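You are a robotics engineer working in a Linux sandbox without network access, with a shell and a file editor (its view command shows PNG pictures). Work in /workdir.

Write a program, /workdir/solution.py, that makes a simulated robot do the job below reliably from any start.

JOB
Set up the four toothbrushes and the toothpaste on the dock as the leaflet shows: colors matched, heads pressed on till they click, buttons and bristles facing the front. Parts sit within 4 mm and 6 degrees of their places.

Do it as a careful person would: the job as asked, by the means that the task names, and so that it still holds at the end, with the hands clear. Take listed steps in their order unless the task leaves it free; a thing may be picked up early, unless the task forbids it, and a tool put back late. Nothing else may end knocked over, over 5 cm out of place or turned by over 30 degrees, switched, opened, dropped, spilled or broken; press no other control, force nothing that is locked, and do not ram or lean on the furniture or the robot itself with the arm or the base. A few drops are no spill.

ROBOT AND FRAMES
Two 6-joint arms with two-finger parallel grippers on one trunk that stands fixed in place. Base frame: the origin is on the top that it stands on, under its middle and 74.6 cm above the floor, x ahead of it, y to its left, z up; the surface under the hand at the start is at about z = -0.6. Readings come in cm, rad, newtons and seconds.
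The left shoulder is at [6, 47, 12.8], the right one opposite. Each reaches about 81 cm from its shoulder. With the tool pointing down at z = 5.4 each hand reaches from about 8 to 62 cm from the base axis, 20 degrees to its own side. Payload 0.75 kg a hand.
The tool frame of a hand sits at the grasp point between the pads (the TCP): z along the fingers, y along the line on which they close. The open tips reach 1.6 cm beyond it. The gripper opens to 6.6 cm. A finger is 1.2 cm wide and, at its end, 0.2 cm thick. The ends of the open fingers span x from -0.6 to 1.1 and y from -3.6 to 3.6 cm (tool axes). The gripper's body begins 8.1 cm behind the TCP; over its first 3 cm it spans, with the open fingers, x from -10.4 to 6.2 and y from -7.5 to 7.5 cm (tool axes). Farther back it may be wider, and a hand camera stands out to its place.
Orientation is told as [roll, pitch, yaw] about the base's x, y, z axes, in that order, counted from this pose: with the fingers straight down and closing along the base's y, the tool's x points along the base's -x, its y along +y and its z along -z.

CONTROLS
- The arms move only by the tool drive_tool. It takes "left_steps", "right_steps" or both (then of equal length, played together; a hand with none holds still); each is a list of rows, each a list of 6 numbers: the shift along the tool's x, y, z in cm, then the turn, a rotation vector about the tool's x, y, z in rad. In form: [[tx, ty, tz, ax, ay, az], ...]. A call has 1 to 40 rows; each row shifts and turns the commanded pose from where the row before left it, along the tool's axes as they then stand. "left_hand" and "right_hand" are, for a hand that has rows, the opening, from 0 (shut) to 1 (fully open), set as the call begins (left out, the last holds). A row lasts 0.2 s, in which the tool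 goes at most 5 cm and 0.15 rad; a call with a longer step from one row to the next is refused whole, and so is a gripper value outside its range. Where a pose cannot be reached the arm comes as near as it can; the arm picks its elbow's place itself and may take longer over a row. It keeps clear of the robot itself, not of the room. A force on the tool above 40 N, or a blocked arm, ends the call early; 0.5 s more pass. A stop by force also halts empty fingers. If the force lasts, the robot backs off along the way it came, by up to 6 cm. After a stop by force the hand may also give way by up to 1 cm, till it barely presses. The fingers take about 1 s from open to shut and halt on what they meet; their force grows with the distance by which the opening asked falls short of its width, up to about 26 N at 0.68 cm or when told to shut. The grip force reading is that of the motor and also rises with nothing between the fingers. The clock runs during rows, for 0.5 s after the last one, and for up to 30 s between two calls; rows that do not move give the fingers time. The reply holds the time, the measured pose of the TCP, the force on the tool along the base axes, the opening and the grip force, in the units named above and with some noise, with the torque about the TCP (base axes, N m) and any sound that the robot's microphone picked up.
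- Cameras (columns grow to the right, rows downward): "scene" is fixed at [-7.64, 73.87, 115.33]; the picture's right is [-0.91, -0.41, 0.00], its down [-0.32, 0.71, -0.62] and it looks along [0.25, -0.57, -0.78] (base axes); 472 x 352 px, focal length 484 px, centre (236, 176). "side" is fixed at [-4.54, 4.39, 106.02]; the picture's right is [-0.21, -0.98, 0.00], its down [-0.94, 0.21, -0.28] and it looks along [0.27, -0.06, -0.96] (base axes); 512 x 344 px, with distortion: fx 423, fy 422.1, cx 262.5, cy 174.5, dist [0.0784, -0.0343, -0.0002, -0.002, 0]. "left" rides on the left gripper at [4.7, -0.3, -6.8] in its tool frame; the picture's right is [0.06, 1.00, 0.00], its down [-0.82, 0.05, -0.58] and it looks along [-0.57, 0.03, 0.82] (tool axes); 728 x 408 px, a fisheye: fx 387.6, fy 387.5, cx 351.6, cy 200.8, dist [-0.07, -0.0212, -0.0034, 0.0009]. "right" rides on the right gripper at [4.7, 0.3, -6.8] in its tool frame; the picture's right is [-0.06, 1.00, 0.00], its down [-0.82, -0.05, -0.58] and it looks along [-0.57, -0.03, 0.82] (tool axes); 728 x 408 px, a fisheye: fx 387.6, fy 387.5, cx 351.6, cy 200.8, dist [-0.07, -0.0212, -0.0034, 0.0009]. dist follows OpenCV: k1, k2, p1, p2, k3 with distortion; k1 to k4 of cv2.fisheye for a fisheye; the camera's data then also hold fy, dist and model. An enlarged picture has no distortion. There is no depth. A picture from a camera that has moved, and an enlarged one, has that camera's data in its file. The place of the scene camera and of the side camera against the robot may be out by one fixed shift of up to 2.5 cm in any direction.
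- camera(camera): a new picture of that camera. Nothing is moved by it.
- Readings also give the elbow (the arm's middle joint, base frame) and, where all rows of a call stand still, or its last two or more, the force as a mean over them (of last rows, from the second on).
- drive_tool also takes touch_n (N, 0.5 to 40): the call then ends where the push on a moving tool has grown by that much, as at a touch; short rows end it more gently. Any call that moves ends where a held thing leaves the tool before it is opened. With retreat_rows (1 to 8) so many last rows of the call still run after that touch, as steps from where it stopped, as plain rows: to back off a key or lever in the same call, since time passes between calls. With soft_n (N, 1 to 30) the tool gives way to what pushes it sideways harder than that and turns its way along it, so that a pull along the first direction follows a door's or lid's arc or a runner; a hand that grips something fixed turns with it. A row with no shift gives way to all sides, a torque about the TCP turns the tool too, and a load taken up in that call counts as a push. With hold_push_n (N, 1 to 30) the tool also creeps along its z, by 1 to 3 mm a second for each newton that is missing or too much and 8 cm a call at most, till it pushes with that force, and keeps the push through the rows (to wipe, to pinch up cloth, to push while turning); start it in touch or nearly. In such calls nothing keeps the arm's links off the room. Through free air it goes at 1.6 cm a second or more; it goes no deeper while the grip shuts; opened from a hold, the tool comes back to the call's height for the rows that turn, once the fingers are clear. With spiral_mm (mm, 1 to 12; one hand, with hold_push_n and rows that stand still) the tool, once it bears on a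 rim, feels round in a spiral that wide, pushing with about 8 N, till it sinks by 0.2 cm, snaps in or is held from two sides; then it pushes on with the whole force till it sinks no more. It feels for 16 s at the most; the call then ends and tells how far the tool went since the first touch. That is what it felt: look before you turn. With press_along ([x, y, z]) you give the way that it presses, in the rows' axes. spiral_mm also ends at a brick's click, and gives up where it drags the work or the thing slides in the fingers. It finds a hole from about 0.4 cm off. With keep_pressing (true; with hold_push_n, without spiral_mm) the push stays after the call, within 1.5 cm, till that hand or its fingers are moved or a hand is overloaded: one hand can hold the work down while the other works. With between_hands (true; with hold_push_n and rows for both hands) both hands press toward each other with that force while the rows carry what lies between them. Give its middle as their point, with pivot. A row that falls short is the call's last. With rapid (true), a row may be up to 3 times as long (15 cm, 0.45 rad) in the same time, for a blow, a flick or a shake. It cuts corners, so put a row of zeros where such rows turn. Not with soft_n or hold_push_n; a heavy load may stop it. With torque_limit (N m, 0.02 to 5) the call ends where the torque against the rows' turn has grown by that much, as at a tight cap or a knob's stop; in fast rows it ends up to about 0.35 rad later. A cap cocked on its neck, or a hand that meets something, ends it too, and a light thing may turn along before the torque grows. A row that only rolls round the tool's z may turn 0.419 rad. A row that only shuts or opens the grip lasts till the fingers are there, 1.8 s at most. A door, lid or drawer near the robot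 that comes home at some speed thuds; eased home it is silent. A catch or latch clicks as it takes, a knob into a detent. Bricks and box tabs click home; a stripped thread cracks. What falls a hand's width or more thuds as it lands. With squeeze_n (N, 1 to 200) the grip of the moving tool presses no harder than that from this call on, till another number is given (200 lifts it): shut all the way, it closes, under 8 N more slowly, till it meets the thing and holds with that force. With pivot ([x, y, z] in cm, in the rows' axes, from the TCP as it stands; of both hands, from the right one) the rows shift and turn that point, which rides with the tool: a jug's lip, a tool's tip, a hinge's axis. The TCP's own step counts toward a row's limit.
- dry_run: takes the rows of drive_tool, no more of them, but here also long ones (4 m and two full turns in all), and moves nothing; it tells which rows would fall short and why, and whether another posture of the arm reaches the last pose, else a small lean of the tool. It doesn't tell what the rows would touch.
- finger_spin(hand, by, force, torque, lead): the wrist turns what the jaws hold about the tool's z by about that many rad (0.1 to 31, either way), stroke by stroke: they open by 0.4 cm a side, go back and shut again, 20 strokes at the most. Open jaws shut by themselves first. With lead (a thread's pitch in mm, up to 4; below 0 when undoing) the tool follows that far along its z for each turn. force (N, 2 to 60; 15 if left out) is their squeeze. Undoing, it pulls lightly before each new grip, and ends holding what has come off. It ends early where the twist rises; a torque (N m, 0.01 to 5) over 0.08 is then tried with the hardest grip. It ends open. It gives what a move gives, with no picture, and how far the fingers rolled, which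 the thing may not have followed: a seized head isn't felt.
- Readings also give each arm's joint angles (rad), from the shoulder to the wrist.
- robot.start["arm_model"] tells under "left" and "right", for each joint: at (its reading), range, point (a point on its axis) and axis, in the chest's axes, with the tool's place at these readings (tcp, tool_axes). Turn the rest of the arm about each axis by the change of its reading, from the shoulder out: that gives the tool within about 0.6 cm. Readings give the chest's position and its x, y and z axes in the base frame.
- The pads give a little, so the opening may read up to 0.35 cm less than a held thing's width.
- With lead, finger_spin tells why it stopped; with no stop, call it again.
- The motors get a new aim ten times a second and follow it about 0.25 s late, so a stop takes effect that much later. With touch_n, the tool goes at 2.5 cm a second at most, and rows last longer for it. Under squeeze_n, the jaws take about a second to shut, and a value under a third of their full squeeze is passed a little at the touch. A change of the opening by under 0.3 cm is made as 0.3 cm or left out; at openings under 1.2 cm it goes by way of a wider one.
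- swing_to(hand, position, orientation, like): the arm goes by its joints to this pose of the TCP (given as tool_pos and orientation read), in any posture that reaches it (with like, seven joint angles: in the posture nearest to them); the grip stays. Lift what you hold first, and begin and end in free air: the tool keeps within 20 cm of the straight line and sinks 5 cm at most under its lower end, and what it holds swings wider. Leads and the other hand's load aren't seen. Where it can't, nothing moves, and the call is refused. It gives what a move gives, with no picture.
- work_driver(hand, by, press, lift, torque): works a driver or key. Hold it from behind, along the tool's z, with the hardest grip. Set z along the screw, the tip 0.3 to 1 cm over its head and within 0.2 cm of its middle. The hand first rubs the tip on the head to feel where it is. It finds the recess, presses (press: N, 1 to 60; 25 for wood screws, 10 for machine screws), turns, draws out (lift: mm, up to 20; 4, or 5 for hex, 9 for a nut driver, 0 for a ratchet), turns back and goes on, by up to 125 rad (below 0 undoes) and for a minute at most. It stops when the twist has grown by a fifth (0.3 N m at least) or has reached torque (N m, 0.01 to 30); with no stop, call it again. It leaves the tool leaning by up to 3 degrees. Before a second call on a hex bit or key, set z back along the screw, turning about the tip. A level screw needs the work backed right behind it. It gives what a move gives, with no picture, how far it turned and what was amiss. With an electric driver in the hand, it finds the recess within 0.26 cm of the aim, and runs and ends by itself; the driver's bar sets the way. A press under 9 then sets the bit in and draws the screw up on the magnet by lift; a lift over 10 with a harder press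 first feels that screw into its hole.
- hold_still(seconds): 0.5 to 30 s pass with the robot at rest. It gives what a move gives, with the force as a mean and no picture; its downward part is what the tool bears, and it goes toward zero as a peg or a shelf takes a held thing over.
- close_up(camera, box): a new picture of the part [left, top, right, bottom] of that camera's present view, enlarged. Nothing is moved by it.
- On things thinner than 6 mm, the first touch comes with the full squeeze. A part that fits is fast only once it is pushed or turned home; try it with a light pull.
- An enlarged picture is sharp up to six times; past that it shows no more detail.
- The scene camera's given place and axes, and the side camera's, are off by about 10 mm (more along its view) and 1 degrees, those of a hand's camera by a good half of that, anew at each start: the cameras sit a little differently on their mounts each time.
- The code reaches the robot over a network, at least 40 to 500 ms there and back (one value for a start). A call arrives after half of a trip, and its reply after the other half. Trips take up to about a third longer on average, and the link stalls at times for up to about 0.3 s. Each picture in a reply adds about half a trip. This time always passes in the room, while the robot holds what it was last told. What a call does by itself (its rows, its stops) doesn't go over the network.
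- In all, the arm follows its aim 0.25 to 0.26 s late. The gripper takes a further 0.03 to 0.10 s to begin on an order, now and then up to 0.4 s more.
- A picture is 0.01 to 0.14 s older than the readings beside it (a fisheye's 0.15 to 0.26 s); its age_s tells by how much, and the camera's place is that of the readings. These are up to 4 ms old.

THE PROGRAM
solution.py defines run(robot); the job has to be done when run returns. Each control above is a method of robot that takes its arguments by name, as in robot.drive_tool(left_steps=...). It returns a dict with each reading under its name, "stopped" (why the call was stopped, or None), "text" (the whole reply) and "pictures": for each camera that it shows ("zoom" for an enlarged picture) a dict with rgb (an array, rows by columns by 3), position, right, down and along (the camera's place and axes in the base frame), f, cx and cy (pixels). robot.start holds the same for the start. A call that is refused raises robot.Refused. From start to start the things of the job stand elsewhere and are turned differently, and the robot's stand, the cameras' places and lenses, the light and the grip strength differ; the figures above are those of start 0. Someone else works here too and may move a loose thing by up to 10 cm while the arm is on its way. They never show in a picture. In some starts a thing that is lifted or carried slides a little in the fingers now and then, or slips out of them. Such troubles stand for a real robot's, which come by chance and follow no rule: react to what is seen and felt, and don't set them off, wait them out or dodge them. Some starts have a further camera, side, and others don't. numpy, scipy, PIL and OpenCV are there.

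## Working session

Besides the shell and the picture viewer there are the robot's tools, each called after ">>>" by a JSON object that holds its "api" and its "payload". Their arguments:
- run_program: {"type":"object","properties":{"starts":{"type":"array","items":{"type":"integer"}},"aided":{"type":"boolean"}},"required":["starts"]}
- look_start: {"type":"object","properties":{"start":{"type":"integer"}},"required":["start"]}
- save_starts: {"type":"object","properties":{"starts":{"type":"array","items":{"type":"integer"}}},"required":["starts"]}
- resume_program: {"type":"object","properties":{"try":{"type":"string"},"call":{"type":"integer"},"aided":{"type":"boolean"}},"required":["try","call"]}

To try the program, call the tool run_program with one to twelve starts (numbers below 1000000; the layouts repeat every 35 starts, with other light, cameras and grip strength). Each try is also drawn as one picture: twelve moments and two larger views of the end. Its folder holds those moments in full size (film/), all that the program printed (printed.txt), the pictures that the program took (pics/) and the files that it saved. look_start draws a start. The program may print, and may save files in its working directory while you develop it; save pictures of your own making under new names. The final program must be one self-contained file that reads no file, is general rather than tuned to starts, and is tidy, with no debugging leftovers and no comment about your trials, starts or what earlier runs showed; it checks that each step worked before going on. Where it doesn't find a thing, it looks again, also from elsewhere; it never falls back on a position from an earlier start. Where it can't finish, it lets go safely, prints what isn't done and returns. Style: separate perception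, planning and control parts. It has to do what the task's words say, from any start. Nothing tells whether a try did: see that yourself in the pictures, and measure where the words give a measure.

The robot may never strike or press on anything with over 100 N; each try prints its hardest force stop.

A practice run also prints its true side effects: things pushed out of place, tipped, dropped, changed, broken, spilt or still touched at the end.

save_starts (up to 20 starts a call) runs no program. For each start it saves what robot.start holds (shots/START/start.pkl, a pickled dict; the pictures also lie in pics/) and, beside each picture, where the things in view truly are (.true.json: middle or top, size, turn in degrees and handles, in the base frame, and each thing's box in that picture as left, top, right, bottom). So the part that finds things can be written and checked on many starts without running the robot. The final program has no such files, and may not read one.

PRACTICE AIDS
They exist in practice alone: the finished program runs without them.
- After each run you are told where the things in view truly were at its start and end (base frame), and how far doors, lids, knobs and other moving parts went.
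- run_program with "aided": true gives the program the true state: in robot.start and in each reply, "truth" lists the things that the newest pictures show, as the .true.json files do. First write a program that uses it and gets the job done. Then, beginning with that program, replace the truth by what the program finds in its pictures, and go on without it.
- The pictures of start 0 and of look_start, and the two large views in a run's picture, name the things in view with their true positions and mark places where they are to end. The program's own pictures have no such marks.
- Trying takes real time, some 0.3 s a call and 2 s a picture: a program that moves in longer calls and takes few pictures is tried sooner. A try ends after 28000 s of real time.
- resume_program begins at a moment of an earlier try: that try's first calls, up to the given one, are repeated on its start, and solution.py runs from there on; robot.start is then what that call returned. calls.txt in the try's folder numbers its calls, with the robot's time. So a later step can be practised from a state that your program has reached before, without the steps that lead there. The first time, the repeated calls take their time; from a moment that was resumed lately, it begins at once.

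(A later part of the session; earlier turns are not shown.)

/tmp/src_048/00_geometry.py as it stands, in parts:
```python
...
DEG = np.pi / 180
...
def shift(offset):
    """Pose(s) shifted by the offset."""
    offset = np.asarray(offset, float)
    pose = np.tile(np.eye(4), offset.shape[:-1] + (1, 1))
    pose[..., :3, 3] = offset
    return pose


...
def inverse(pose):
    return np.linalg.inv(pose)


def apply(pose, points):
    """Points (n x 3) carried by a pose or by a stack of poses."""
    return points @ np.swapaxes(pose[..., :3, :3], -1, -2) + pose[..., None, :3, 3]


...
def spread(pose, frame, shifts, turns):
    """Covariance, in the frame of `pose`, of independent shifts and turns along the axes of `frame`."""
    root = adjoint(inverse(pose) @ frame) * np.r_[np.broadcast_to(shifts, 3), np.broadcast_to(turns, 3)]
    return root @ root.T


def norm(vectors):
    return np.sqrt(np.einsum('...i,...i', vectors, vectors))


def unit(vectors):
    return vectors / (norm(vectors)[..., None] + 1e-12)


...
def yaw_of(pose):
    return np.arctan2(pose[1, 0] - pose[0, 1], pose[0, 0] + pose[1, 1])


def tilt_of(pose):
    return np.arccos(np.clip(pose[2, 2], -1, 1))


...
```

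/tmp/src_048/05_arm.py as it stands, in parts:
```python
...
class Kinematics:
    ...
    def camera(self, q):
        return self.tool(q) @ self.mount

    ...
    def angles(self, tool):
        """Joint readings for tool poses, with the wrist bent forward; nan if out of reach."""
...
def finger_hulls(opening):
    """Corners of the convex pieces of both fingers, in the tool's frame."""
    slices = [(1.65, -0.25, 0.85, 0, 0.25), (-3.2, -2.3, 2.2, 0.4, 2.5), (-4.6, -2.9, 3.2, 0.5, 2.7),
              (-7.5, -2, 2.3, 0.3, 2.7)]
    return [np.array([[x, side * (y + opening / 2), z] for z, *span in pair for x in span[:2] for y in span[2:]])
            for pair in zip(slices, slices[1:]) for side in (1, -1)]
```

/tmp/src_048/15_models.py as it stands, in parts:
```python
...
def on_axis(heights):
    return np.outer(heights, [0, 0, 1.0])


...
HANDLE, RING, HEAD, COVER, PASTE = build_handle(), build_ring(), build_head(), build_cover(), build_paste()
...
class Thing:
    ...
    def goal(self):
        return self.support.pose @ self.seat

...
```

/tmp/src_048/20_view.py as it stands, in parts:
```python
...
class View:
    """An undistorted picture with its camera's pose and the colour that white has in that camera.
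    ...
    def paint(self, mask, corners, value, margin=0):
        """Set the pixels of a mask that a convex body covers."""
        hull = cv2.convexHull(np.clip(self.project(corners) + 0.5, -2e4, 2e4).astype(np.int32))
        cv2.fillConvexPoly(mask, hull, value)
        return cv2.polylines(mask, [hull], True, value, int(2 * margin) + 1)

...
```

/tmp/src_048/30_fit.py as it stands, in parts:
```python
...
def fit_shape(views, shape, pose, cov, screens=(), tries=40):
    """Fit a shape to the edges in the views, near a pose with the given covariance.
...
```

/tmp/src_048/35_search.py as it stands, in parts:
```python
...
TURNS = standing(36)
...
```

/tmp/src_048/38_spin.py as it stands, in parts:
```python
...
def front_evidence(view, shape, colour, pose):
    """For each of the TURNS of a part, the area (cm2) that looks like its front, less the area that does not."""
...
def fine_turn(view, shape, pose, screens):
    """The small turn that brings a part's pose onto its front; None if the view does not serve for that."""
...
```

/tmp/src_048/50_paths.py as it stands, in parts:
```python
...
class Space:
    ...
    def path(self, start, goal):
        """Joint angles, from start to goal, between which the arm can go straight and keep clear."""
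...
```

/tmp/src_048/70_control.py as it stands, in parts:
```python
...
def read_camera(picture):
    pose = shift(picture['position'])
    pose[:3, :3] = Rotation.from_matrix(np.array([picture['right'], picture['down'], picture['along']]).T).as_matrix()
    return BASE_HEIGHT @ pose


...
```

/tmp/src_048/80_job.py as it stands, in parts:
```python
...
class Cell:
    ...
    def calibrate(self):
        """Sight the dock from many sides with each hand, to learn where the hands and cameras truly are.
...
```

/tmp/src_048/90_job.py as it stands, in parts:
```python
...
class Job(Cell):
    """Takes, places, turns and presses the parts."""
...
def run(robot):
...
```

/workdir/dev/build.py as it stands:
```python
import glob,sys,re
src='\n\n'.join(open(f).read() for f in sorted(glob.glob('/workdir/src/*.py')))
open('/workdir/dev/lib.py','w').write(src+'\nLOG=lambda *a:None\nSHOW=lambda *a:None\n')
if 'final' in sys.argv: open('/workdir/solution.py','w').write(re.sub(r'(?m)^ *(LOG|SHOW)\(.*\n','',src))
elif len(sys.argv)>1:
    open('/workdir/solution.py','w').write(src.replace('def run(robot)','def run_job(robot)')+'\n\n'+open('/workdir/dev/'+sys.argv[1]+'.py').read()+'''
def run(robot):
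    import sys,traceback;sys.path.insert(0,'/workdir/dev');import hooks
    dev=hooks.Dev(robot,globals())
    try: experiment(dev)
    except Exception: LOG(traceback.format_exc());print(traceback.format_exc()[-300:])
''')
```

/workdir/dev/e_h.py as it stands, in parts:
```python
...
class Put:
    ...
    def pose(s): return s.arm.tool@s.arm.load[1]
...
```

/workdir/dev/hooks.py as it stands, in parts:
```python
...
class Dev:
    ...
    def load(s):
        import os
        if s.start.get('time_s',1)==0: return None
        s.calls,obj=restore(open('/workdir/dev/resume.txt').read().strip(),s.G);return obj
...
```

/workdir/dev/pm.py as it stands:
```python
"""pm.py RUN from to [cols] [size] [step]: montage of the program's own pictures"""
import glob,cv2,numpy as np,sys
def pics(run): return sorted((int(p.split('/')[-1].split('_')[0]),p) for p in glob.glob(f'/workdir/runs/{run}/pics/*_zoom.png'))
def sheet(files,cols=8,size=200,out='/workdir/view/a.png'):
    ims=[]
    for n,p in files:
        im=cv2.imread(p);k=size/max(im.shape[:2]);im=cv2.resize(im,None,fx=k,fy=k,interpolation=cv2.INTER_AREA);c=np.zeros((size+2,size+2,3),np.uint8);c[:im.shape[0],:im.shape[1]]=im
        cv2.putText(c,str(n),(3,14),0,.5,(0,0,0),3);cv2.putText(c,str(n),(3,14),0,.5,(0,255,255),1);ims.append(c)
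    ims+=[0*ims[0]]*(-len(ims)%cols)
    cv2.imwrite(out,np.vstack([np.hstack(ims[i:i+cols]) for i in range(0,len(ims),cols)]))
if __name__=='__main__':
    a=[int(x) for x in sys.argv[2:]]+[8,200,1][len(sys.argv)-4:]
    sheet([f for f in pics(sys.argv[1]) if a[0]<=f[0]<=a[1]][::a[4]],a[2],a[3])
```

View /workdir/view/a.png

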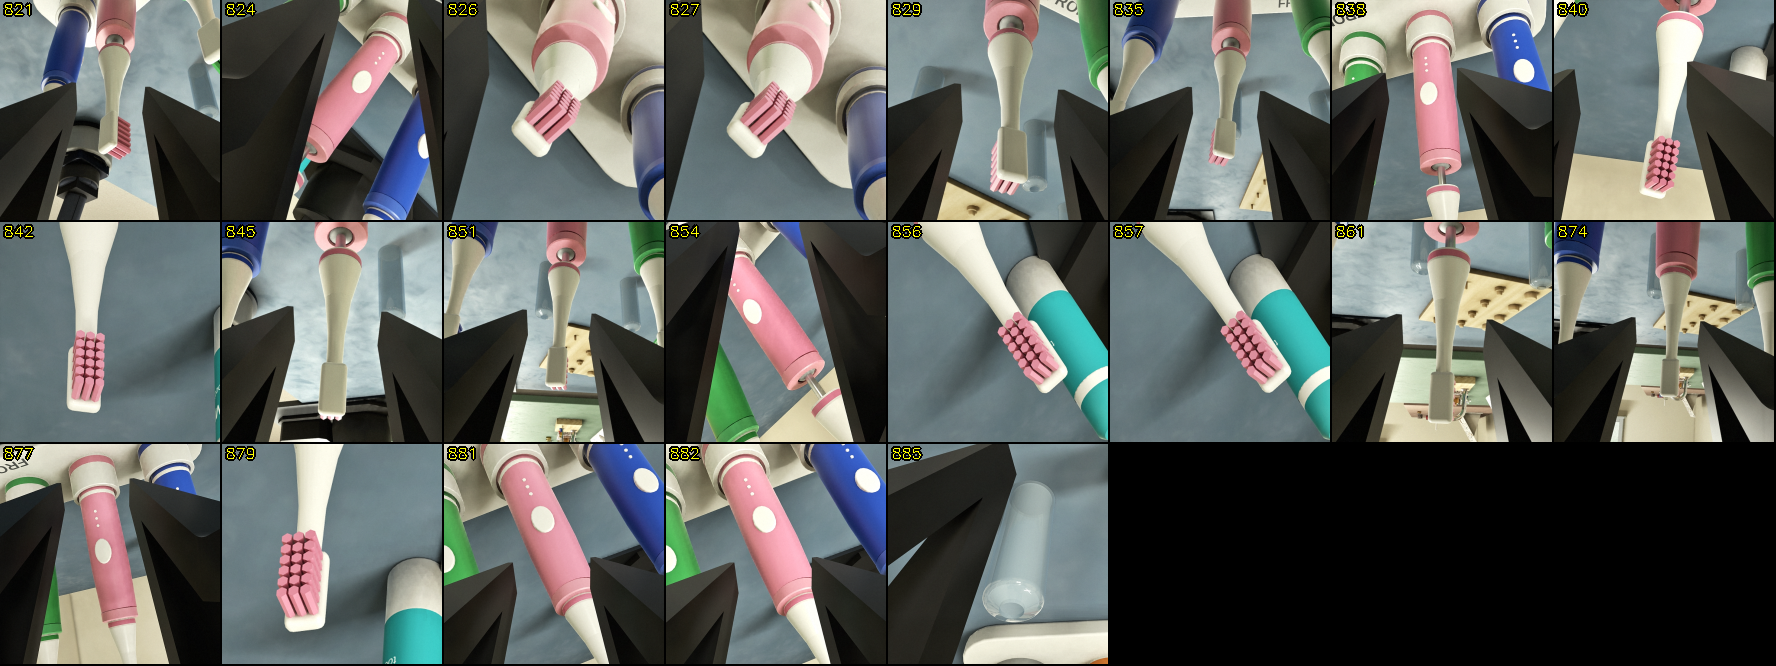

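```bash
cd /workdir; cat dev/mock.py | head -60; sed -n 255,282p src/80_job.py; cat src/15_models.py | sed -n '/^class Thing/,$p'; cat src/30_fit.py | grep -n "^def \|^class "; ls runs/048_start123/ runs/048_start123/pics | head -20
```

```text
"""offline run of the job's logic and planning from a setup checkpoint: ideal arm, stubbed perception"""
import sys; sys.path.insert(0,'/workdir/dev')
from cp import *
import re,time,glob,collections,traceback
class Robot:
    Refused=KeyboardInterrupt
    def __init__(s,no):
        s.start=pickle.load(open(f'/workdir/shots/0/start.pkl','rb'));s.t=0;s.width={k:6.6 for k in SIDES};s.T={};s.want=0
    def reply(s):
        r=dict(stopped=None,text='',heard='snap' if s.press else None)
        for k,T in s.T.items():
            p=inverse(BASE_HEIGHT)@T@DOWN
            r.update({k+'_tool_pos':p[:3,3],k+'_orientation':Rotation.from_matrix(p[:3,:3]).as_euler('xyz'),k+'_width':s.width[k],k+'_force':[0,0,0],k+'_grasp_force':0})
        return r
    def drive_tool(s,**k):
        s.press=any(f.name=='press' for f in traceback.extract_stack(limit=5))
        for side in SIDES:
            for row in k.get(side+'_steps',[]): s.T[side]=s.T[side]@from_twist(row);s.t+=.2
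            if side+'_hand' in k: s.width[side]=6.6*k[side+'_hand'] or s.want
        s.t+=.8;return s.reply()
    def close_up(s,camera,box):
        T=inverse(BASE_HEIGHT)@s.T[camera]@s.job.arms[camera].nominal.mount
        return {'pictures':{'zoom':dict(rgb=np.zeros((60,60,3),np.uint8),f=40,cx=30,cy=30,position=T[:3,3],right=T[:3,0],down=T[:3,1],along=T[:3,2])}}
def play(run,verbose=0):
    log=open('/workdir/runs/%s/log.txt'%run).read();n=int(re.search(r'(\d+) .*CHECKPOINT setup',log)[1]);old=cp('%s/cp%04d.pkl'%(run,n))
    lib.Softness.USUAL=lib.Softness.USUAL*0
    r=Robot(0);j=r.job=lib.Job(r);j.scene.bases=old.scene.bases;count=collections.Counter();worst=collections.defaultdict(float)
    for a,b in zip(j.scene.things,old.scene.things): a.pose=b.pose
    for k,a in j.arms.items():
        b=old.arms[k];a.nominal,a.true,a.q,a.lens=b.nominal,b.true,b.q,b.lens;a.aim=r.T[k]=a.nominal.tool(a.q)
    def LOG(*a):
        count[a[0]]+=1
        if a[0] in('PICK','TWIST'): r.want=[HANDLING[p.shape].width for p in j.scene.parts if p.name==a[1]][0]
        if a[0]=='PICK': k=a[1].split()[1];worst[k]=max(worst[k],round(float(a[2]),1))
        if a[0] in ('PICK','PUT','TWIST') and verbose or verbose>1: print('%.0f'%r.t,*[round(float(x),2) if isinstance(x,(float,np.floating)) else x for x in a])
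        if count['SETBACK']==15 and a[0]=='SETBACK': raise Stuck('limit')
    class DEV: compare=save=lambda *a:'';line_up=True
    lib.LOG=LOG;lib.DEV=DEV
    lib.fit_shape=lambda views,shape,pose,cov,*a,**k:Fit(pose,cov,.9,.9)
    spin={}
    def evidence(view,shape,colour,pose):
        first=(shape,colour) not in spin;spin[shape,colour]=1
        return np.eye(36)[lib.RANDOM.integers(36) if first else 0]
    lib.front_evidence=evidence;lib.fine_turn=lambda *a:0.0
    t=time.process_time()
    try: j.do_all()
    except Stuck as e: print('STUCK',e)
    j.withdraw();j.report()
    print(run,'sim %.0f cpu %.0f'%(r.t,time.process_time()-t),{k:count[k] for k in('PICK','TWIST','SETBACK')},dict(worst),[p.name for p in j.scene.parts if not p.done])
    return j
if __name__=='__main__':
    for run in sorted(glob.glob('/workdir/runs/%s'%sys.argv[1])): play(run[14:],int(sys.argv[2]) if len(sys.argv)>2 else 0)
        if alike and not overlaps(shape, fit.pose, solids):
            part = min(alike, key=lambda part: part.pose is not None)
            part.pose, part.front_known = surfaced(shape, fit.pose, view.eye), False
            part.glimpse = unit(view.eye - part.middle)

    def sight(self, thing, points, side=UPWARD, degrees=(0, 180), near=None):
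        """Bring a camera to where it sees points of a thing well, if it can from so many degrees off one side;
        return its arm.  A hand with a load does this itself, and close to the posture `near`."""
        middle, screens, options = points.mean(0), self.scene.screens([thing]), []
        for arm in [self.holder] if self.holder else self.arms.values():
            first, space = arm.q if near is None else near, self.space(arm)
            others = vantages(space, middle[None], (16, 28), (15, 85)) if near is None else stand_offs(space, near)
            q = np.vstack([first, others])
            eyes = arm.true.camera(q)[:, :3, 3]
            off = np.arccos(unit(eyes - middle) @ unit(side)) / DEG
            cost = ((0.4 if near is None else 2) * norm(q - first) + 8 * (1 - arm.sees(q, points).mean(1))
                    + 0.15 * np.maximum(norm(eyes - middle) - 22, 0) + 0.09 * np.abs(off - np.clip(off, *degrees)))
            options += [(cost[index] + 8 * hidden(eyes[index], points, screens).mean(), arm, q[index])
                        for index in np.argsort(cost)[:30]]
        _, arm, q = min(options, key=lambda option: option[0])
        self.travel(arm, q)
        return arm

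    def refit(self, view, thing, slack=0.3):
        """Update a thing's pose from a view, if it shows there; it is lost if it plainly does not."""
        fit = fit_again(view, thing, self.screens([thing]), slack)
        LOG('  refit', thing.name, fit.score, fit.shown, (fit.pose - thing.pose)[:3, 3], 'tilt %.1f' % (tilt_of(fit.pose) / DEG), DEV.compare(thing, fit.pose))
        SHOW('refit', view, (thing.shape, fit.pose))
class Thing:
    """A thing on the table: its shape and colour, its pose (None while unknown) and where on what it belongs."""

    def __init__(self, shape, colour, support=None, seat=None):
        self.shape, self.colour, self.support, self.seat = shape, colour, support, seat
        self.name = f'{colour} {shape.name}'
        self.pose = self.last_place = None
        self.glimpse = None  # the direction from which it was seen, as long as that was the only one
        self.hunches = []    # where its colour has shown since it went missing
        self.fumbles = []    # where the fingertips were when taking it failed
        self.skew = 0.0      # how far it is turned against its support, once it is fast on that
        self.tries = self.setbacks = 0
        self.held = self.front_known = self.clicked = self.done = False

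    def lose(self, place):
        """The thing is no longer where it was, but likely near the given place."""
        self.pose, self.last_place, self.glimpse, self.hunches = None, place, None, []
        self.held = self.front_known = self.done = False

    def likelihood(self, points):
        """How likely the missing thing is at each of the points."""
        if self.last_place is None:
            return np.exp(-norm(points - AHEAD) / 30)
        return np.exp(-norm((points - self.last_place) * LEVEL) / 9)

    @property
    def lost_near_seat(self):
        return (self.last_place is not None and self.support is not None and self.support.pose is not None
                and norm((self.last_place - self.goal[:3, 3])[:2]) < 12)

    @property
    def middle(self):
        return apply(self.pose, self.shape.bounds).mean(0)

    @property
    def corners(self):
        return apply(self.pose, self.shape.corners)

    @property
    def goal(self):
        return self.support.pose @ self.seat

    def over_seat(self, height):
        return (self.goal @ up(height))[:3, 3]

    @property
    def mouth(self):
        """Points round the place where the part goes onto its support."""
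        return around(apply(self.goal, on_axis(MOUTHS[self.shape])), 1.4)

    @property
    def offset(self):
        """The pose as seen from the goal."""
        return inverse(self.goal) @ self.pose

    def sits(self, lift=0.0):
        """Whether it stands on its seat, or leans up to `lift` over it, however it is turned."""
        if self.pose is None or self.support.pose is None:
            return False
        offset, highest = self.offset, lift + (0.5 if self.support.shape is DOCK else 0.25)
        return norm(offset[:2, 3]) < 0.6 and -0.45 < offset[2, 3] < highest and tilt_of(offset) < 0.1 + 0.1 * lift


class Scene:
    """All that is known of the table, whose top is the plane z = 0.  `parts` is in the leaflet's order."""

    def __init__(self, shoulders):
        self.dock, self.tray, self.leaflet = Thing(DOCK, 'white'), Thing(TRAY, 'wood'), Thing(LEAFLET, 'white')
        sockets = {colour: shift([x, 0, SOCKET_FLOOR]) for colour, x in SOCKET_X.items()}
        handles = [Thing(HANDLE, colour, self.dock, sockets[colour]) for colour in COLOURS]
        on_ring = up(HANDLE_SHOULDER + RING_HEIGHT)
        self.steps = [handles,
                      [Thing(RING, handle.colour, handle, up(HANDLE_SHOULDER)) for handle in handles],
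                      [Thing(HEAD, handle.colour, handle, on_ring) for handle in handles],
                      [Thing(COVER, 'clear', handle, on_ring) for handle in handles],
                      [Thing(PASTE, 'teal', self.dock, sockets['teal'])]]
        self.parts = sum(self.steps, [])
        self.things = [self.dock, self.tray, self.leaflet] + self.parts
        self.bases = {side: upright(*shoulder[:2], 0) for side, shoulder in shoulders.items()}

    def missing(self):
        return [thing for thing in self.things if thing.pose is None and not thing.held]

    def uncertain(self):
        """The things that are missing, or were seen from one side only."""
        return self.missing() + [part for part in self.parts if part.glimpse is not None]

    def set_down(self, thing, pose):
        """Note a thing's new pose; what is seated on it has gone along."""
        thing.pose = pose
        for part in self.parts:
            if part.support is thing and part.done:
                self.set_down(part, part.goal)

    def solids(self, without=()):
        """(shape, pose) of all that stands on the table."""
        things = [(thing.shape, thing.pose) for thing in self.things if thing.pose is not None and thing not in without]
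        return things + [(TRUNK, np.eye(4))] + [(ARM_BASE, pose) for pose in self.bases.values()]

    def backdrop(self):
        """(shape, pose) of the wall behind the leaflet or, till that is seen, of all the room that the two may fill."""
        if self.leaflet.pose is None:
            return BACKDROP, upright(28 if self.dock.pose is None else min(self.dock.pose[0, 3] + 8, 41), 0, -np.pi / 2)
        return WALL, upright(*self.leaflet.pose[:2, 3], yaw_of(self.leaflet.pose))

    def screens(self, without=()):
        """The solids that hide other things."""
        return [(shape, pose) for shape, pose in self.solids(without) if shape not in (COVER, TRAY)]

    def ground(self, points):
        """The points (x, y) with the height of what a thing would rest on there."""
        points = np.pad(points[:, :2], ((0, 0), (0, 1)))
        for thing, top in ((self.tray, TRAY_TOP), (self.dock, SOCKET_FLOOR)):
            if thing.pose is not None:
                points[(np.abs(apply(inverse(thing.pose), points)) < thing.shape.bounds[1])[:, :2].all(1), 2] = top
        return points
1:class Fit:
15:def hidden(eye, points, screens):
25:def visible_edges(view, shape, pose, screens):
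35:def edge_motion(view, pose, samples):
47:def align(motion, offsets, strengths, weights, pull, starts, width):
65:def fit_shape(views, shape, pose, cov, screens=(), tries=40):
runs/048_start123/:
calls.txt
film
film.png
pics
printed.txt
solution.py

runs/048_start123/pics:
000_left.json
000_left.png
000_right.json
000_right.png
000_scene.json
000_scene.png
000_side.json
000_side.png
011_zoom.json
011_zoom.png
014_zoom.json
```

```bash
cd /workdir; sed -n '/^def fit_again/,/^def /p;/^def fit_on_seat/,/^def /p;/^def fit_in_hand/,/^def /p;/^def spread/,/^def /p' src/*.py; cat dev/cp.py; sed -n '/^HEAD = /,/^COVER/p;/^FRONTS/,/^$/p' src/15_models.py; cat > dev/replay.py <<'EOF'
"""replay.py RUN colour from to: recalibrate from a final-build run's pictures; measure a brush in each picture"""
import sys; sys.path.insert(0,'/workdir/dev')
from cp import *
import json,glob,os
from pm import pics
def picture(p):
    d=json.load(open(p[:-4]+'.json'));d['rgb']=cv2.imread(p)[:,:,::-1].copy();return d
class R:
    Refused=KeyboardInterrupt
def calibrated(run):
    cache=f'/workdir/runs/{run}/recal.pkl'
    no=int(run.split('start')[1])
    r=R();r.start=pickle.load(open(f'/workdir/shots/{no}/start.pkl','rb'))
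    lib.LOG=lib.SHOW=lambda *a:None
    class DEV: compare=save=lambda *a:''
    lib.DEV=DEV
    j=lib.Job(r)
    if os.path.exists(cache):
        d=pickle.load(open(cache,'rb'));j.scene.dock.pose=d['dock']
        for k,a in j.arms.items(): a.true,a.white[:]=d[k]
        return j
    it=iter(pics(run))
    j.face_dock=lambda *a:None
    for a in j.arms.values(): a.width=6.6;a.look=lambda *x,a=a,**k:view_of(a,next(it)[1])
    j.calibrate()
    pickle.dump(dict(dock=j.scene.dock.pose,**{k:(a.true,a.white) for k,a in j.arms.items()}),open(cache,'wb'))
    return j
def view_of(a,p,width=6.6):
    pic=picture(p);a.q=a.nominal.angles(read_camera(pic)@inverse(a.nominal.mount))
    v=View(pic,a.true.camera(a.q),a.white)
    for c in finger_hulls(width): v.paint(v.free,apply(a.tool,c),0,.008*v.f)
    return v
EOF
```

```text
def spread(pose, frame, shifts, turns):
    """Covariance, in the frame of `pose`, of independent shifts and turns along the axes of `frame`."""
    root = adjoint(inverse(pose) @ frame) * np.r_[np.broadcast_to(shifts, 3), np.broadcast_to(turns, 3)]
    return root @ root.T


def norm(vectors):
def fit_again(view, thing, screens, slack, rise=0.12):
    """Fit a thing near where it is known to be; it may be off by `slack` to the sides and by `rise` in height."""
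    def fit_from(pose, pivot, more, turns):
        cov = spread(pose, shift(pivot), [slack, slack, rise + more], turns)
        return fit_shape([view], thing.shape, pose, cov, screens)

    if tilt_of(thing.pose) > 20 * DEG:
        more = 0 if thing.shape is COVER else 0.08
        return fit_from(surfaced(thing.shape, thing.pose, view.eye), thing.middle, more, 0.05)
    foot = thing.pose[:3, 3]
    erect = shift(foot) @ turn(2, yaw_of(thing.pose))
    if thing.support is None:
        poses = erect @ standing(2 if thing.shape is TRAY else 1)  # the tray looks nearly the same both ways round
        fits = [fit_from(pose, foot, 0, [0.003, 0.003, slack / 15]) for pose in poses]
        return fits[-1] if fits[-1].score > fits[0].score + 0.02 else fits[0]
    fit = fit_from(erect, foot, 0, [0.03 if thing.shape is RING else 0.012] * 2 + [1e-4])
    leaning = fit if fit.score > 0.8 else fit_from(thing.pose, foot, 0.28, [0.08, 0.08, 1e-4])
    return leaning if leaning.score > fit.score + 0.1 else fit


def fit_in_hand(view, shape, tool, in_hand, screens):
def fit_in_hand(view, shape, tool, in_hand, screens):
    """Fit a held part where it was in the hand; only a clearly better fit shows that it has slid or swung."""
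    pinch = tool @ shift(PINCH)

    def fit_from(slide, swing, slack):
        pose = pinch @ turn(1, swing) @ shift(-PINCH) @ in_hand @ up(slide)
        cov = spread(pose, pinch, [slack, 0.05, slack], [0.02, 0.3 * slack, 0.02])
        return fit_shape([view], shape, pose, cov, screens)

    def merit(fit):
        pinched = shape.distance(apply(inverse(fit.pose) @ tool, PINCH[None]), 1)[0] < 0.6
        return fit.score * (pinched and fit.shown > max(0.6 * unmoved.shown, 0.2))

    unmoved = fit_from(0, 0, 0.12)
    if unmoved.score > 0.75:
        return unmoved
    moved = max((fit_from(slide * shape.height, swing, 0.35) for slide in (0.07, 0, -0.07, -0.14, -0.21)
                 for swing in (-0.5, -0.25, 0, 0.25, 0.5)), key=merit)
    return moved if merit(moved) > max(unmoved.score + 0.12, 0.58) else unmoved


def fit_on_seat(view, part, screens):
def fit_on_seat(view, part, screens):
    """Fit a part on its seat, where it may have stuck on its way down."""
    poses = part.goal @ shift(on_axis([0, 0.5, 1, 1.5]))
    fits = [fit_shape([view], part.shape, pose, spread(pose, pose, [0.1, 0.1, 0.25], [0.015, 0.015, 1e-4]), screens)
            for pose in poses]
    return max(fits, key=lambda fit: fit.score)
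def front_mask(view, shape, pose):
"""load a checkpoint and views of a run offline"""
from sv import *
import hooks
def cp(path):
    G=vars(lib);G['DEV']=None
    return hooks.restore('/workdir/runs/'+path,G)[1]
def vw(run,n,white=np.array([200.,200,200])):
    d,pairs,truth=pickle.load(open('/workdir/runs/%s/v%04d.pkl'%(run,n),'rb'));v=unpack(d);v.white=d.get('white',white);v.pairs=pairs;v.truth=truth;return v
FRONTS = {HANDLE: (BUTTON, np.c_[1.45 * np.cos(ROUND), 1.45 * np.sin(ROUND), np.resize([3, 12], len(ROUND))]),
          HEAD: (box_corners([-0.46, -0.84, 5.52], [0.46, 0, 7.34]), box_corners([-0.52, 0, 5.4], [0.52, 0.4, 7.55]))}
# What shows beneath a part as it is put on: a shape in its support's frame, and the heights over its seat that matter.
SEATS = {HANDLE: DOCK, PASTE: DOCK, RING: build_shaft(), HEAD: build_shaft().mount(RING, HANDLE_SHOULDER),
         COVER: Shape('brush').mount(RING, HANDLE_SHOULDER).mount(HEAD, HANDLE_SHOULDER + RING_HEIGHT)}
MOUTHS = {HANDLE: [2.8], PASTE: [2.8], RING: [0.8, 1.5], HEAD: [0.3, 1.5], COVER: [2, 6]}
# The band where a part wears its colour, from one (r, z) to another.
BANDS = {HANDLE: [(1.45, 3.6), (1.35, 11.6)], RING: [(0.85, 0.7), (1.3, 0.55)], HEAD: [(0.97, 0.16), (0.97, 0.3)],
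         COVER: [(1.27, 1), (1.27, 7)], PASTE: [(1.8, 4), (1.8, 10)]}
SOCKET = Shape('socket').lathe([(SOCKET_FLOOR, 2.15), (SOCKET_TOP, 2.15)], 999)
TRUNK = Shape('trunk').lathe([(0, 6.3), (5, 6.3), (14, 4), (100, 3)], 999)
ARM_BASE = Shape('arm base').box([-22, -10.2, 0], [10.2, 10.2, 1.2]).lathe([(1, 9), (2.5, 6.5), (17, 6)], 999)
ARM_BASE.box([-19, -5, 0], [0, 5, 6])
GUARDED = build_guarded()
PARKED_ARM = Shape('parked arm').box([-20, -8, 20], [28, 8, 70])
WALL = Shape('wall').box([-150, 21, 0], [150, 99, 99])
BACKDROP = Shape('backdrop').box([-150, 21, 0], [150, 99, 99]).box([-150, 11, 0], [150, 99, 30])
```

>>> {"api": "save_starts", "payload": {"starts": [120,123,124,128,129]}}

```text
shots/120: start.pkl, pics/000_scene.true.json, pics/000_right.true.json, pics/000_left.true.json, pics/000_side.true.json
shots/123: start.pkl, pics/000_scene.true.json, pics/000_right.true.json, pics/000_left.true.json, pics/000_side.true.json
shots/124: start.pkl, pics/000_scene.true.json, pics/000_right.true.json, pics/000_left.true.json, pics/000_side.true.json
shots/128: start.pkl, pics/000_scene.true.json, pics/000_right.true.json, pics/000_left.true.json, pics/000_side.true.json
shots/129: start.pkl, pics/000_scene.true.json, pics/000_right.true.json, pics/000_left.true.json, pics/000_side.true.json
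```

```bash
cd /workdir; python3 dev/build.py; cat >> dev/replay.py <<'EOF'
def which(j,p,target):
    best=None
    for a in j.arms.values():
        pic=json.load(open(p[:-4]+'.json'));T=read_camera(pic)@inverse(a.nominal.mount);q=a.nominal.angles(T)
        if not np.isfinite(q).all(): continue
        yield a
if __name__=='__main__':
    run,colour,lo,hi=sys.argv[1],sys.argv[2],int(sys.argv[3]),int(sys.argv[4])
    j=calibrated(run);D=j.scene.dock.pose
    print('dock',D[:3,3].round(2),round(yaw_of(D)/DEG,1))
    handle,ring,head=[p for p in j.scene.parts if p.colour==colour]
    handle.pose=handle.goal
    for n,p in pics(run):
        if not lo<=n<=hi: continue
        rows=[]
        for a in which(j,p,None):
            v=view_of(a,p,4.5);out=''
            sc=0
            P=handle.goal
            f=fit_shape([v],HANDLE,P,spread(P,P,.15,[.012,.012,1e-4]))
            if f.score>.5 and f.shown>.4:
                ev=front_evidence(v,HANDLE,colour,f.pose);b=np.argmax(ev);Q=f.pose@TURNS[b];t=fine_turn(v,HANDLE,Q,[]) if ev[b]>.25 else None
                sc+=f.score*f.shown
                out+=' handle %.2f '%f.score+('yaw %+.1f'%((yaw_of(inverse(D)@Q)+t)/DEG) if t is not None else '')
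            fs=[fit_shape([v],HEAD,P,spread(P,P,[.15,.15,.25],[.04,.04,1e-4])) for P in head.goal@shift(on_axis([0,.5,1,1.4,1.8]))]
            f=max(fs,key=lambda f:f.score)
            if f.score>.5 and f.shown>.25:
                sc+=f.score*f.shown
                ev=front_evidence(v,HEAD,colour,f.pose);b=np.argmax(ev);Q=f.pose@TURNS[b];t=fine_turn(v,HEAD,Q,[]) if ev[b]>.25 else None
                o=inverse(head.goal)@Q
                out+=' head %.2f z %.2f tilt %.1f coarse %+.0f (%.2f) '%(f.score,o[2,3],tilt_of(o)/DEG,yaw_of(o)/DEG,ev[b])+('YAW %+.1f'%((yaw_of(o)+t)/DEG) if t is not None else '')
            T=inverse(head.goal)@a.tool;e=apply(inverse(head.goal),v.eye[None])[0]-[0,0,6]
            rows.append((sc,'%d %s eye az %+.0f el %.0f | pitch %.0f d %.1f |'%(n,a.side,np.arctan2(e[0],-e[1])/DEG,np.arcsin(unit(e)[2])/DEG,np.arcsin(-T[2,2])/DEG,norm(e))+out))
        if rows and max(rows)[0]>0: print(max(rows)[1])
EOF
cd dev; time python3 replay.py 048_start123 pink 730 882
```

```text
dock [30.02 17.93  0.  ] 2.5
730 right eye az +24 el 50 | pitch 3 d 13.7 | handle 0.62 
734 right eye az +24 el 34 | pitch 9 d 10.0 | handle 0.59 
736 right eye az +23 el 32 | pitch 9 d 9.7 | handle 0.55  head 0.60 z 2.40 tilt 3.3 coarse -70 (1.47) 
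738 right eye az +23 el 32 | pitch 9 d 9.7 | handle 0.57  head 0.60 z 2.41 tilt 3.3 coarse -70 (1.46) 
740 right eye az +23 el 33 | pitch 9 d 9.8 | handle 0.55  head 0.59 z 2.46 tilt 3.2 coarse -70 (1.45) 
742 right eye az +23 el 30 | pitch 9 d 9.5 | head 0.56 z 1.98 tilt 1.6 coarse -80 (1.51) 
744 right eye az +23 el 29 | pitch 9 d 9.4 | head 0.58 z 1.78 tilt 1.1 coarse -80 (1.47) 
746 right eye az +24 el 29 | pitch 9 d 9.4 | head 0.56 z 1.73 tilt 2.7 coarse -70 (1.42) 
749 right eye az +23 el 30 | pitch 9 d 16.4 | handle 0.54  head 0.95 z 1.58 tilt 0.4 coarse -80 (1.89) 
751 right eye az -3 el 0 | pitch 54 d 15.2 | handle 0.53 yaw +0.5
753 right eye az +4 el 31 | pitch 49 d 19.1 | head 0.93 z 1.52 tilt 1.1 coarse -80 (2.26) YAW -73.8
756 left eye az +147 el 14 | pitch 45 d 15.6 | head 0.76 z 1.48 tilt 2.0 coarse -70 (0.52) 
763 left eye az -152 el 14 | pitch 45 d 15.6 | handle 0.52  head 0.87 z 1.66 tilt 3.1 coarse -20 (0.78) 
766 right eye az -10 el 14 | pitch 60 d 16.5 | handle 0.61 yaw +1.8 head 0.92 z 1.60 tilt 3.5 coarse -0 (0.00) 
768 right eye az -5 el 37 | pitch 45 d 23.7 | head 0.96 z 1.47 tilt 3.8 coarse -10 (1.95) 
769 right eye az -5 el 37 | pitch 45 d 23.7 | head 0.96 z 1.47 tilt 3.8 coarse -20 (1.95) 
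772 left eye az +160 el 31 | pitch 61 d 15.4 | head 0.74 z 1.35 tilt 4.6 coarse -30 (-0.03) 
778 left eye az +172 el 30 | pitch 60 d 15.0 | handle 0.56  head 0.75 z 1.47 tilt 7.1 coarse -10 (-0.09) 
781 right eye az -23 el -11 | pitch 55 d 19.9 | handle 0.72 yaw +2.3 head 0.65 z 1.49 tilt 5.9 coarse -0 (0.00) 
783 right eye az -29 el 46 | pitch 53 d 22.5 | head 0.94 z 1.59 tilt 10.2 coarse -20 (1.42) 
790 right eye az +14 el -5 | pitch 64 d 15.9 | handle 0.72 yaw +2.3 head 0.71 z 1.61 tilt 9.6 coarse +0 (0.00) 
793 right eye az +7 el 40 | pitch 56 d 20.3 | head 0.91 z 1.55 tilt 9.6 coarse -10 (1.35) 
795 right eye az -15 el 45 | pitch 52 d 21.3 | head 0.93 z 1.59 tilt 9.1 coarse -20 (1.48) 
796 right eye az -15 el 45 | pitch 52 d 21.3 | head 0.92 z 1.58 tilt 8.9 coarse -20 (1.50) 
799 left eye az +157 el 17 | pitch 49 d 16.3 | head 0.76 z 1.42 tilt 8.7 coarse -30 (0.00) 
805 left eye az -151 el 30 | pitch 60 d 15.2 | handle 0.59  head 0.82 z 1.55 tilt 8.2 coarse +30 (-0.14) 
808 right eye az -6 el 4 | pitch 60 d 19.1 | handle 0.68 yaw +3.3 head 0.76 z 1.64 tilt 9.6 coarse -0 (0.00) 
810 right eye az +1 el 29 | pitch 40 d 19.9 | head 0.94 z 1.51 tilt 8.1 coarse +30 (1.56) 
813 left eye az -124 el 78 | pitch 80 d 22.9 | head 0.68 z 1.58 tilt 5.9 coarse -150 (0.83) YAW -148.2
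821 left eye az +133 el 46 | pitch 75 d 15.0 | head 0.92 z 1.63 tilt 1.3 coarse +10 (0.98) 
824 left eye az +11 el 4 | pitch 65 d 16.5 | handle 0.58 yaw +3.0
826 left eye az +36 el 75 | pitch 72 d 22.0 | head 0.87 z 1.45 tilt 3.0 coarse +10 (0.58) YAW +4.5
827 left eye az +36 el 75 | pitch 72 d 22.0 | head 0.87 z 1.50 tilt 3.4 coarse -10 (0.62) YAW +4.7
829 left eye az -158 el 47 | pitch 76 d 15.1 | head 0.91 z 1.65 tilt 2.3 coarse +10 (0.13) 
835 left eye az +173 el 45 | pitch 75 d 15.2 | head 0.94 z 1.67 tilt 1.2 coarse -20 (0.32) 
838 right eye az -13 el 7 | pitch 65 d 17.4 | handle 0.67 yaw +3.7 head 0.90 z 1.57 tilt 1.8 coarse -0 (0.00) 
840 right eye az -7 el 26 | pitch 52 d 19.0 | head 0.90 z 1.57 tilt 1.2 coarse -20 (1.64) 
842 right eye az -17 el 41 | pitch 52 d 23.0 | head 0.98 z 1.41 tilt 1.1 coarse -20 (1.90) 
845 left eye az +157 el 30 | pitch 61 d 15.3 | head 0.71 z 1.51 tilt 2.2 coarse -30 (-0.02) 
851 left eye az -176 el 30 | pitch 60 d 15.2 | head 0.84 z 1.61 tilt 1.3 coarse +10 (0.01) 
854 right eye az -21 el -5 | pitch 59 d 16.0 | handle 0.53 yaw +3.2 head 0.54 z 1.58 tilt 2.1 coarse +0 (0.00) 
856 right eye az +3 el 39 | pitch 45 d 22.7 | head 0.95 z 1.49 tilt 1.5 coarse +10 (2.02) 
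857 right eye az +3 el 39 | pitch 45 d 22.7 | head 0.95 z 1.41 tilt 1.9 coarse +10 (2.05) 
861 left eye az -176 el 14 | pitch 45 d 15.7 | head 0.79 z 1.57 tilt 1.2 coarse +0 (0.00) 
874 left eye az -176 el 10 | pitch 45 d 15.2 | head 0.83 z 0.04 tilt 0.4 coarse +0 (0.00) 
877 right eye az -10 el -12 | pitch 52 d 21.8 | handle 0.57 yaw +3.7 head 0.84 z 0.05 tilt 1.0 coarse +0 (0.00) 
879 right eye az -6 el 40 | pitch 51 d 22.8 | head 0.98 z 0.00 tilt 0.4 coarse +10 (2.11) YAW +13.5
881 right eye az +8 el 7 | pitch 54 d 16.0 | handle 0.53 yaw +4.0 head 0.58 z 0.05 tilt 1.2 coarse +0 (0.00) 
882 right eye az +8 el 7 | pitch 54 d 16.0 | handle 0.51 yaw +2.1 head 0.56 z -0.01 tilt 0.9 coarse +0 (0.00) 
real	0m12.439s
user	0m17.801s
sys	0m0.535s
```

```bash
cd /workdir/dev; python3 replay.py 048_start128 orange 440 500; python3 replay.py 048_start129 green 555 660;  python3 replay.py 048_start129 green 690 800 | head -50
```

```text
dock [37.19  3.06  0.  ] 96.4
442 right eye az -173 el 19 | pitch 46 d 7.9 | head 0.71 z 2.62 tilt 2.4 coarse -0 (0.00) 
444 right eye az -172 el 18 | pitch 45 d 7.8 | head 0.70 z 2.53 tilt 2.1 coarse -0 (0.00) 
446 right eye az -172 el 19 | pitch 45 d 7.8 | head 0.69 z 2.55 tilt 2.2 coarse -0 (0.00) 
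448 right eye az -172 el 19 | pitch 45 d 7.8 | head 0.69 z 2.53 tilt 1.9 coarse -0 (0.00) 
450 right eye az -173 el 18 | pitch 45 d 7.8 | head 0.69 z 2.50 tilt 2.3 coarse -0 (0.00) 
452 right eye az -173 el 13 | pitch 46 d 7.6 | head 0.88 z 1.82 tilt 0.2 coarse -0 (0.00) 
454 right eye az -173 el 12 | pitch 45 d 7.7 | head 0.89 z 1.73 tilt 0.1 coarse -0 (0.00) 
458 right eye az -171 el 17 | pitch 46 d 14.4 | handle 0.51  head 0.91 z 1.64 tilt 0.9 coarse +10 (0.00) 
461 left eye az +25 el 12 | pitch 65 d 16.4 | handle 0.68 yaw +0.3 head 0.84 z 1.64 tilt 0.9 coarse -0 (0.00) 
463 left eye az +37 el 59 | pitch 70 d 20.2 | head 0.85 z 1.69 tilt 1.0 coarse +10 (0.35) YAW +6.5
466 left eye az +147 el 47 | pitch 75 d 16.5 | head 0.92 z 1.69 tilt 0.9 coarse -0 (0.64) 
472 left eye az +139 el 48 | pitch 75 d 16.6 | head 0.93 z 1.66 tilt 0.3 coarse -10 (0.51) 
475 left eye az +22 el 6 | pitch 55 d 16.1 | handle 0.62 yaw +0.2 head 0.86 z 1.67 tilt 0.7 coarse +0 (0.00) 
477 left eye az +30 el 45 | pitch 67 d 21.2 | head 0.77 z 1.36 tilt 0.9 coarse -0 (1.15) YAW -1.3
479 left eye az +137 el 46 | pitch 74 d 16.5 | head 0.93 z 1.64 tilt 0.2 coarse +0 (0.63) 
490 left eye az +140 el 44 | pitch 75 d 15.4 | head 0.93 z 0.26 tilt 1.5 coarse -0 (0.61) 
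492 left eye az +17 el 18 | pitch 85 d 14.4 | head 0.88 z 0.12 tilt 1.1 coarse +0 (0.00) 
494 left eye az +25 el 84 | pitch 77 d 21.0 | handle 0.61  head 0.92 z 0.11 tilt 0.1 coarse -20 (0.37) 
495 left eye az +25 el 84 | pitch 77 d 21.0 | head 0.93 z 0.11 tilt 0.1 coarse -20 (0.37) 
dock [37.46  5.39  0.  ] -94.7
555 left eye az +24 el 50 | pitch 6 d 13.1 | handle 0.65 
559 left eye az +27 el 40 | pitch 10 d 9.7 | handle 0.57 
561 left eye az +27 el 39 | pitch 10 d 9.6 | handle 0.51 
563 left eye az +27 el 34 | pitch 10 d 9.0 | head 0.57 z 1.65 tilt 0.4 coarse -70 (1.77) 
565 left eye az +27 el 34 | pitch 10 d 9.0 | head 0.58 z 1.67 tilt 0.2 coarse -70 (1.73) 
568 left eye az +28 el 33 | pitch 10 d 16.0 | head 0.85 z 1.58 tilt 0.3 coarse -70 (1.53) YAW -62.2
571 right eye az +23 el 3 | pitch 60 d 14.9 | handle 0.60 yaw +0.0 head 0.85 z 1.67 tilt 0.0 coarse +0 (0.00) 
573 right eye az +34 el 29 | pitch 41 d 19.9 | head 0.75 z 1.54 tilt 0.8 coarse -70 (1.55) 
577 left eye az -57 el 46 | pitch 61 d 20.5 | head 0.91 z 1.66 tilt 0.5 coarse -60 (1.47) YAW -63.5
580 right eye az +25 el 13 | pitch 46 d 16.1 | head 0.83 z 1.58 tilt 0.8 coarse -70 (1.15) 
586 right eye az +89 el 13 | pitch 45 d 15.9 | head 0.73 z 1.67 tilt 2.9 coarse -10 (1.06) 
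589 left eye az -31 el -5 | pitch 49 d 20.0 | handle 0.56 yaw +14.3 head 0.50 z 1.72 tilt 2.8 coarse -0 (0.00) 
591 left eye az -46 el 52 | pitch 62 d 21.1 | head 0.91 z 1.65 tilt 3.2 coarse +10 (1.82) YAW -1.2
593 left eye az +10 el 33 | pitch 62 d 15.8 | head 0.86 z 1.65 tilt 1.6 coarse +0 (1.01) 
601 left eye az +22 el 31 | pitch 60 d 16.0 | head 0.85 z 1.61 tilt 1.6 coarse +20 (0.94) 
603 left eye az +21 el -16 | pitch 47 d 17.7 | handle 0.62 yaw +17.4 head 0.60 z 1.66 tilt 2.1 coarse +0 (0.00) 
605 left eye az +25 el 43 | pitch 53 d 21.2 | head 0.96 z 1.54 tilt 2.8 coarse +10 (1.54) YAW +11.0
607 left eye az +4 el 32 | pitch 61 d 15.7 | head 0.81 z 1.58 tilt 1.4 coarse +10 (0.84) 
613 left eye az +8 el 31 | pitch 60 d 15.9 | head 0.82 z 1.52 tilt 1.0 coarse +10 (0.88) 
617 left eye az -4 el 45 | pitch 54 d 18.0 | head 0.92 z 1.63 tilt 2.8 coarse +10 (1.55) YAW +15.2
620 right eye az +54 el 30 | pitch 62 d 16.0 | head 0.94 z 1.56 tilt 2.3 coarse +0 (1.69) 
638 right eye az +59 el 25 | pitch 61 d 15.9 | head 0.96 z 0.64 tilt 1.3 coarse -10 (1.63) 
640 right eye az +47 el 8 | pitch 61 d 16.9 | handle 0.55 yaw +27.2 head 0.61 z 0.50 tilt 2.0 coarse +0 (0.00) 
642 right eye az +43 el 39 | pitch 49 d 20.9 | head 0.98 z 0.54 tilt 2.8 coarse +20 (2.03) YAW +20.5
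644 right eye az +77 el 25 | pitch 61 d 15.5 | head 0.95 z 0.65 tilt 2.1 coarse +0 (1.77) 
650 right eye az +68 el 24 | pitch 60 d 15.7 | head 0.95 z 0.66 tilt 2.5 coarse -10 (1.80) 
652 right eye az +42 el -1 | pitch 65 d 18.6 | handle 0.66 yaw +16.0
654 right eye az +20 el 38 | pitch 54 d 22.3 | head 0.91 z 0.59 tilt 2.1 coarse +10 (1.35) 
655 right eye az +20 el 38 | pitch 54 d 22.3 | head 0.92 z 0.59 tilt 2.2 coarse +10 (1.37) 
657 right eye az +38 el 26 | pitch 61 d 15.5 | head 0.88 z 0.63 tilt 2.0 coarse +10 (1.33) 
dock [37.46  5.39  0.  ] -94.7
711 right eye az +96 el 20 | pitch 59 d 20.8 | head 0.59 z 0.21 tilt 0.2 coarse -90 (-0.00) 
715 right eye az +57 el 42 | pitch 70 d 23.0 | head 0.92 z 0.10 tilt 0.5 coarse +0 (0.00) 
717 right eye az +68 el 21 | pitch 59 d 20.9 | head 0.60 z 0.25 tilt 0.4 coarse -110 (-0.03) 
723 right eye az +61 el 22 | pitch 60 d 20.6 | head 0.73 z 0.23 tilt 0.4 coarse -50 (-0.01) 
725 right eye az +37 el 1 | pitch 75 d 22.0 | head 0.67 z 0.23 tilt 0.4 coarse +0 (0.00) 
727 right eye az +60 el 46 | pitch 51 d 24.0 | head 0.92 z 0.32 tilt 0.0 coarse -0 (0.00) 
729 right eye az +63 el 22 | pitch 60 d 20.5 | head 0.77 z 0.23 tilt 0.4 coarse -80 (0.00) 
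742 right eye az +61 el 18 | pitch 60 d 20.2 | handle 0.58 yaw +23.8
744 left eye az +44 el 11 | pitch 70 d 17.9 | head 0.52 z -0.20 tilt 3.2 coarse -0 (0.00) 
746 right eye az +47 el 46 | pitch 53 d 24.8 | head 0.91 z 0.21 tilt 0.7 coarse +0 (0.00) 
749 right eye az +25 el -6 | pitch 55 d 14.2 | handle 0.70 yaw +19.8
750 right eye az +25 el -6 | pitch 55 d 14.2 | handle 0.73 yaw +20.1
753 left eye az +16 el 42 | pitch 75 d 14.6 | head 0.93 z 0.15 tilt 0.0 coarse +10 (1.24) YAW +14.0
759 left eye az -3 el 42 | pitch 75 d 14.2 | head 0.92 z 0.10 tilt 0.2 coarse +0 (1.17) YAW -4.7
761 left eye az +19 el 4 | pitch 63 d 16.3 | handle 0.70 yaw +3.7
763 left eye az +17 el 42 | pitch 75 d 14.5 | head 0.92 z 0.14 tilt 0.4 coarse +0 (1.53) YAW -4.2
769 left eye az +13 el 42 | pitch 75 d 14.4 | head 0.93 z 0.12 tilt 0.3 coarse -10 (1.49) YAW -9.5
771 left eye az +10 el 18 | pitch 77 d 15.9 | handle 0.69 yaw -0.0
774 left eye az -3 el 4 | pitch 65 d 14.4 | head 0.77 z 0.12 tilt 0.3 coarse -10 (0.21) 
775 left eye az -3 el 4 | pitch 65 d 14.4 | head 0.80 z 0.13 tilt 0.5 coarse +0 (0.00) 
776 left eye az -3 el 4 | pitch 65 d 14.4 | head 0.82 z 0.15 tilt 0.5 coarse +0 (0.00) 
777 left eye az -3 el 4 | pitch 65 d 14.4 | head 0.81 z 0.15 tilt 0.4 coarse +0 (0.00) 
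779 left eye az -6 el 39 | pitch 71 d 19.9 | head 0.90 z 0.13 tilt 0.3 coarse -10 (1.21) 
780 left eye az -6 el 39 | pitch 71 d 19.9 | head 0.90 z 0.15 tilt 0.5 coarse -10 (1.16) YAW -8.5
782 left eye az +3 el 9 | pitch 64 d 16.5 | head 0.77 z 0.04 tilt 0.7 coarse -0 (0.00) 
785 left eye az +3 el 42 | pitch 75 d 14.5 | head 0.93 z 0.17 tilt 0.2 coarse -10 (1.33) YAW -9.2
792 left eye az +6 el 42 | pitch 75 d 14.3 | head 0.92 z 0.16 tilt 0.6 coarse -0 (1.24) YAW -5.8
794 left eye az +2 el -6 | pitch 63 d 19.4 | handle 0.55 yaw +2.8 head 0.59 z 0.16 tilt 0.8 coarse -0 (0.00) 
795 left eye az +2 el -6 | pitch 63 d 19.4 | handle 0.54 yaw +2.5 head 0.57 z 0.14 tilt 1.4 coarse +0 (0.00) 
797 left eye az -7 el 44 | pitch 62 d 21.4 | head 0.90 z 0.16 tilt 0.5 coarse -10 (1.40) YAW -6.5
799 left eye az +3 el -4 | pitch 51 d 18.7 | head 0.53 z -0.10 tilt 8.8 coarse +0 (0.00) 
```

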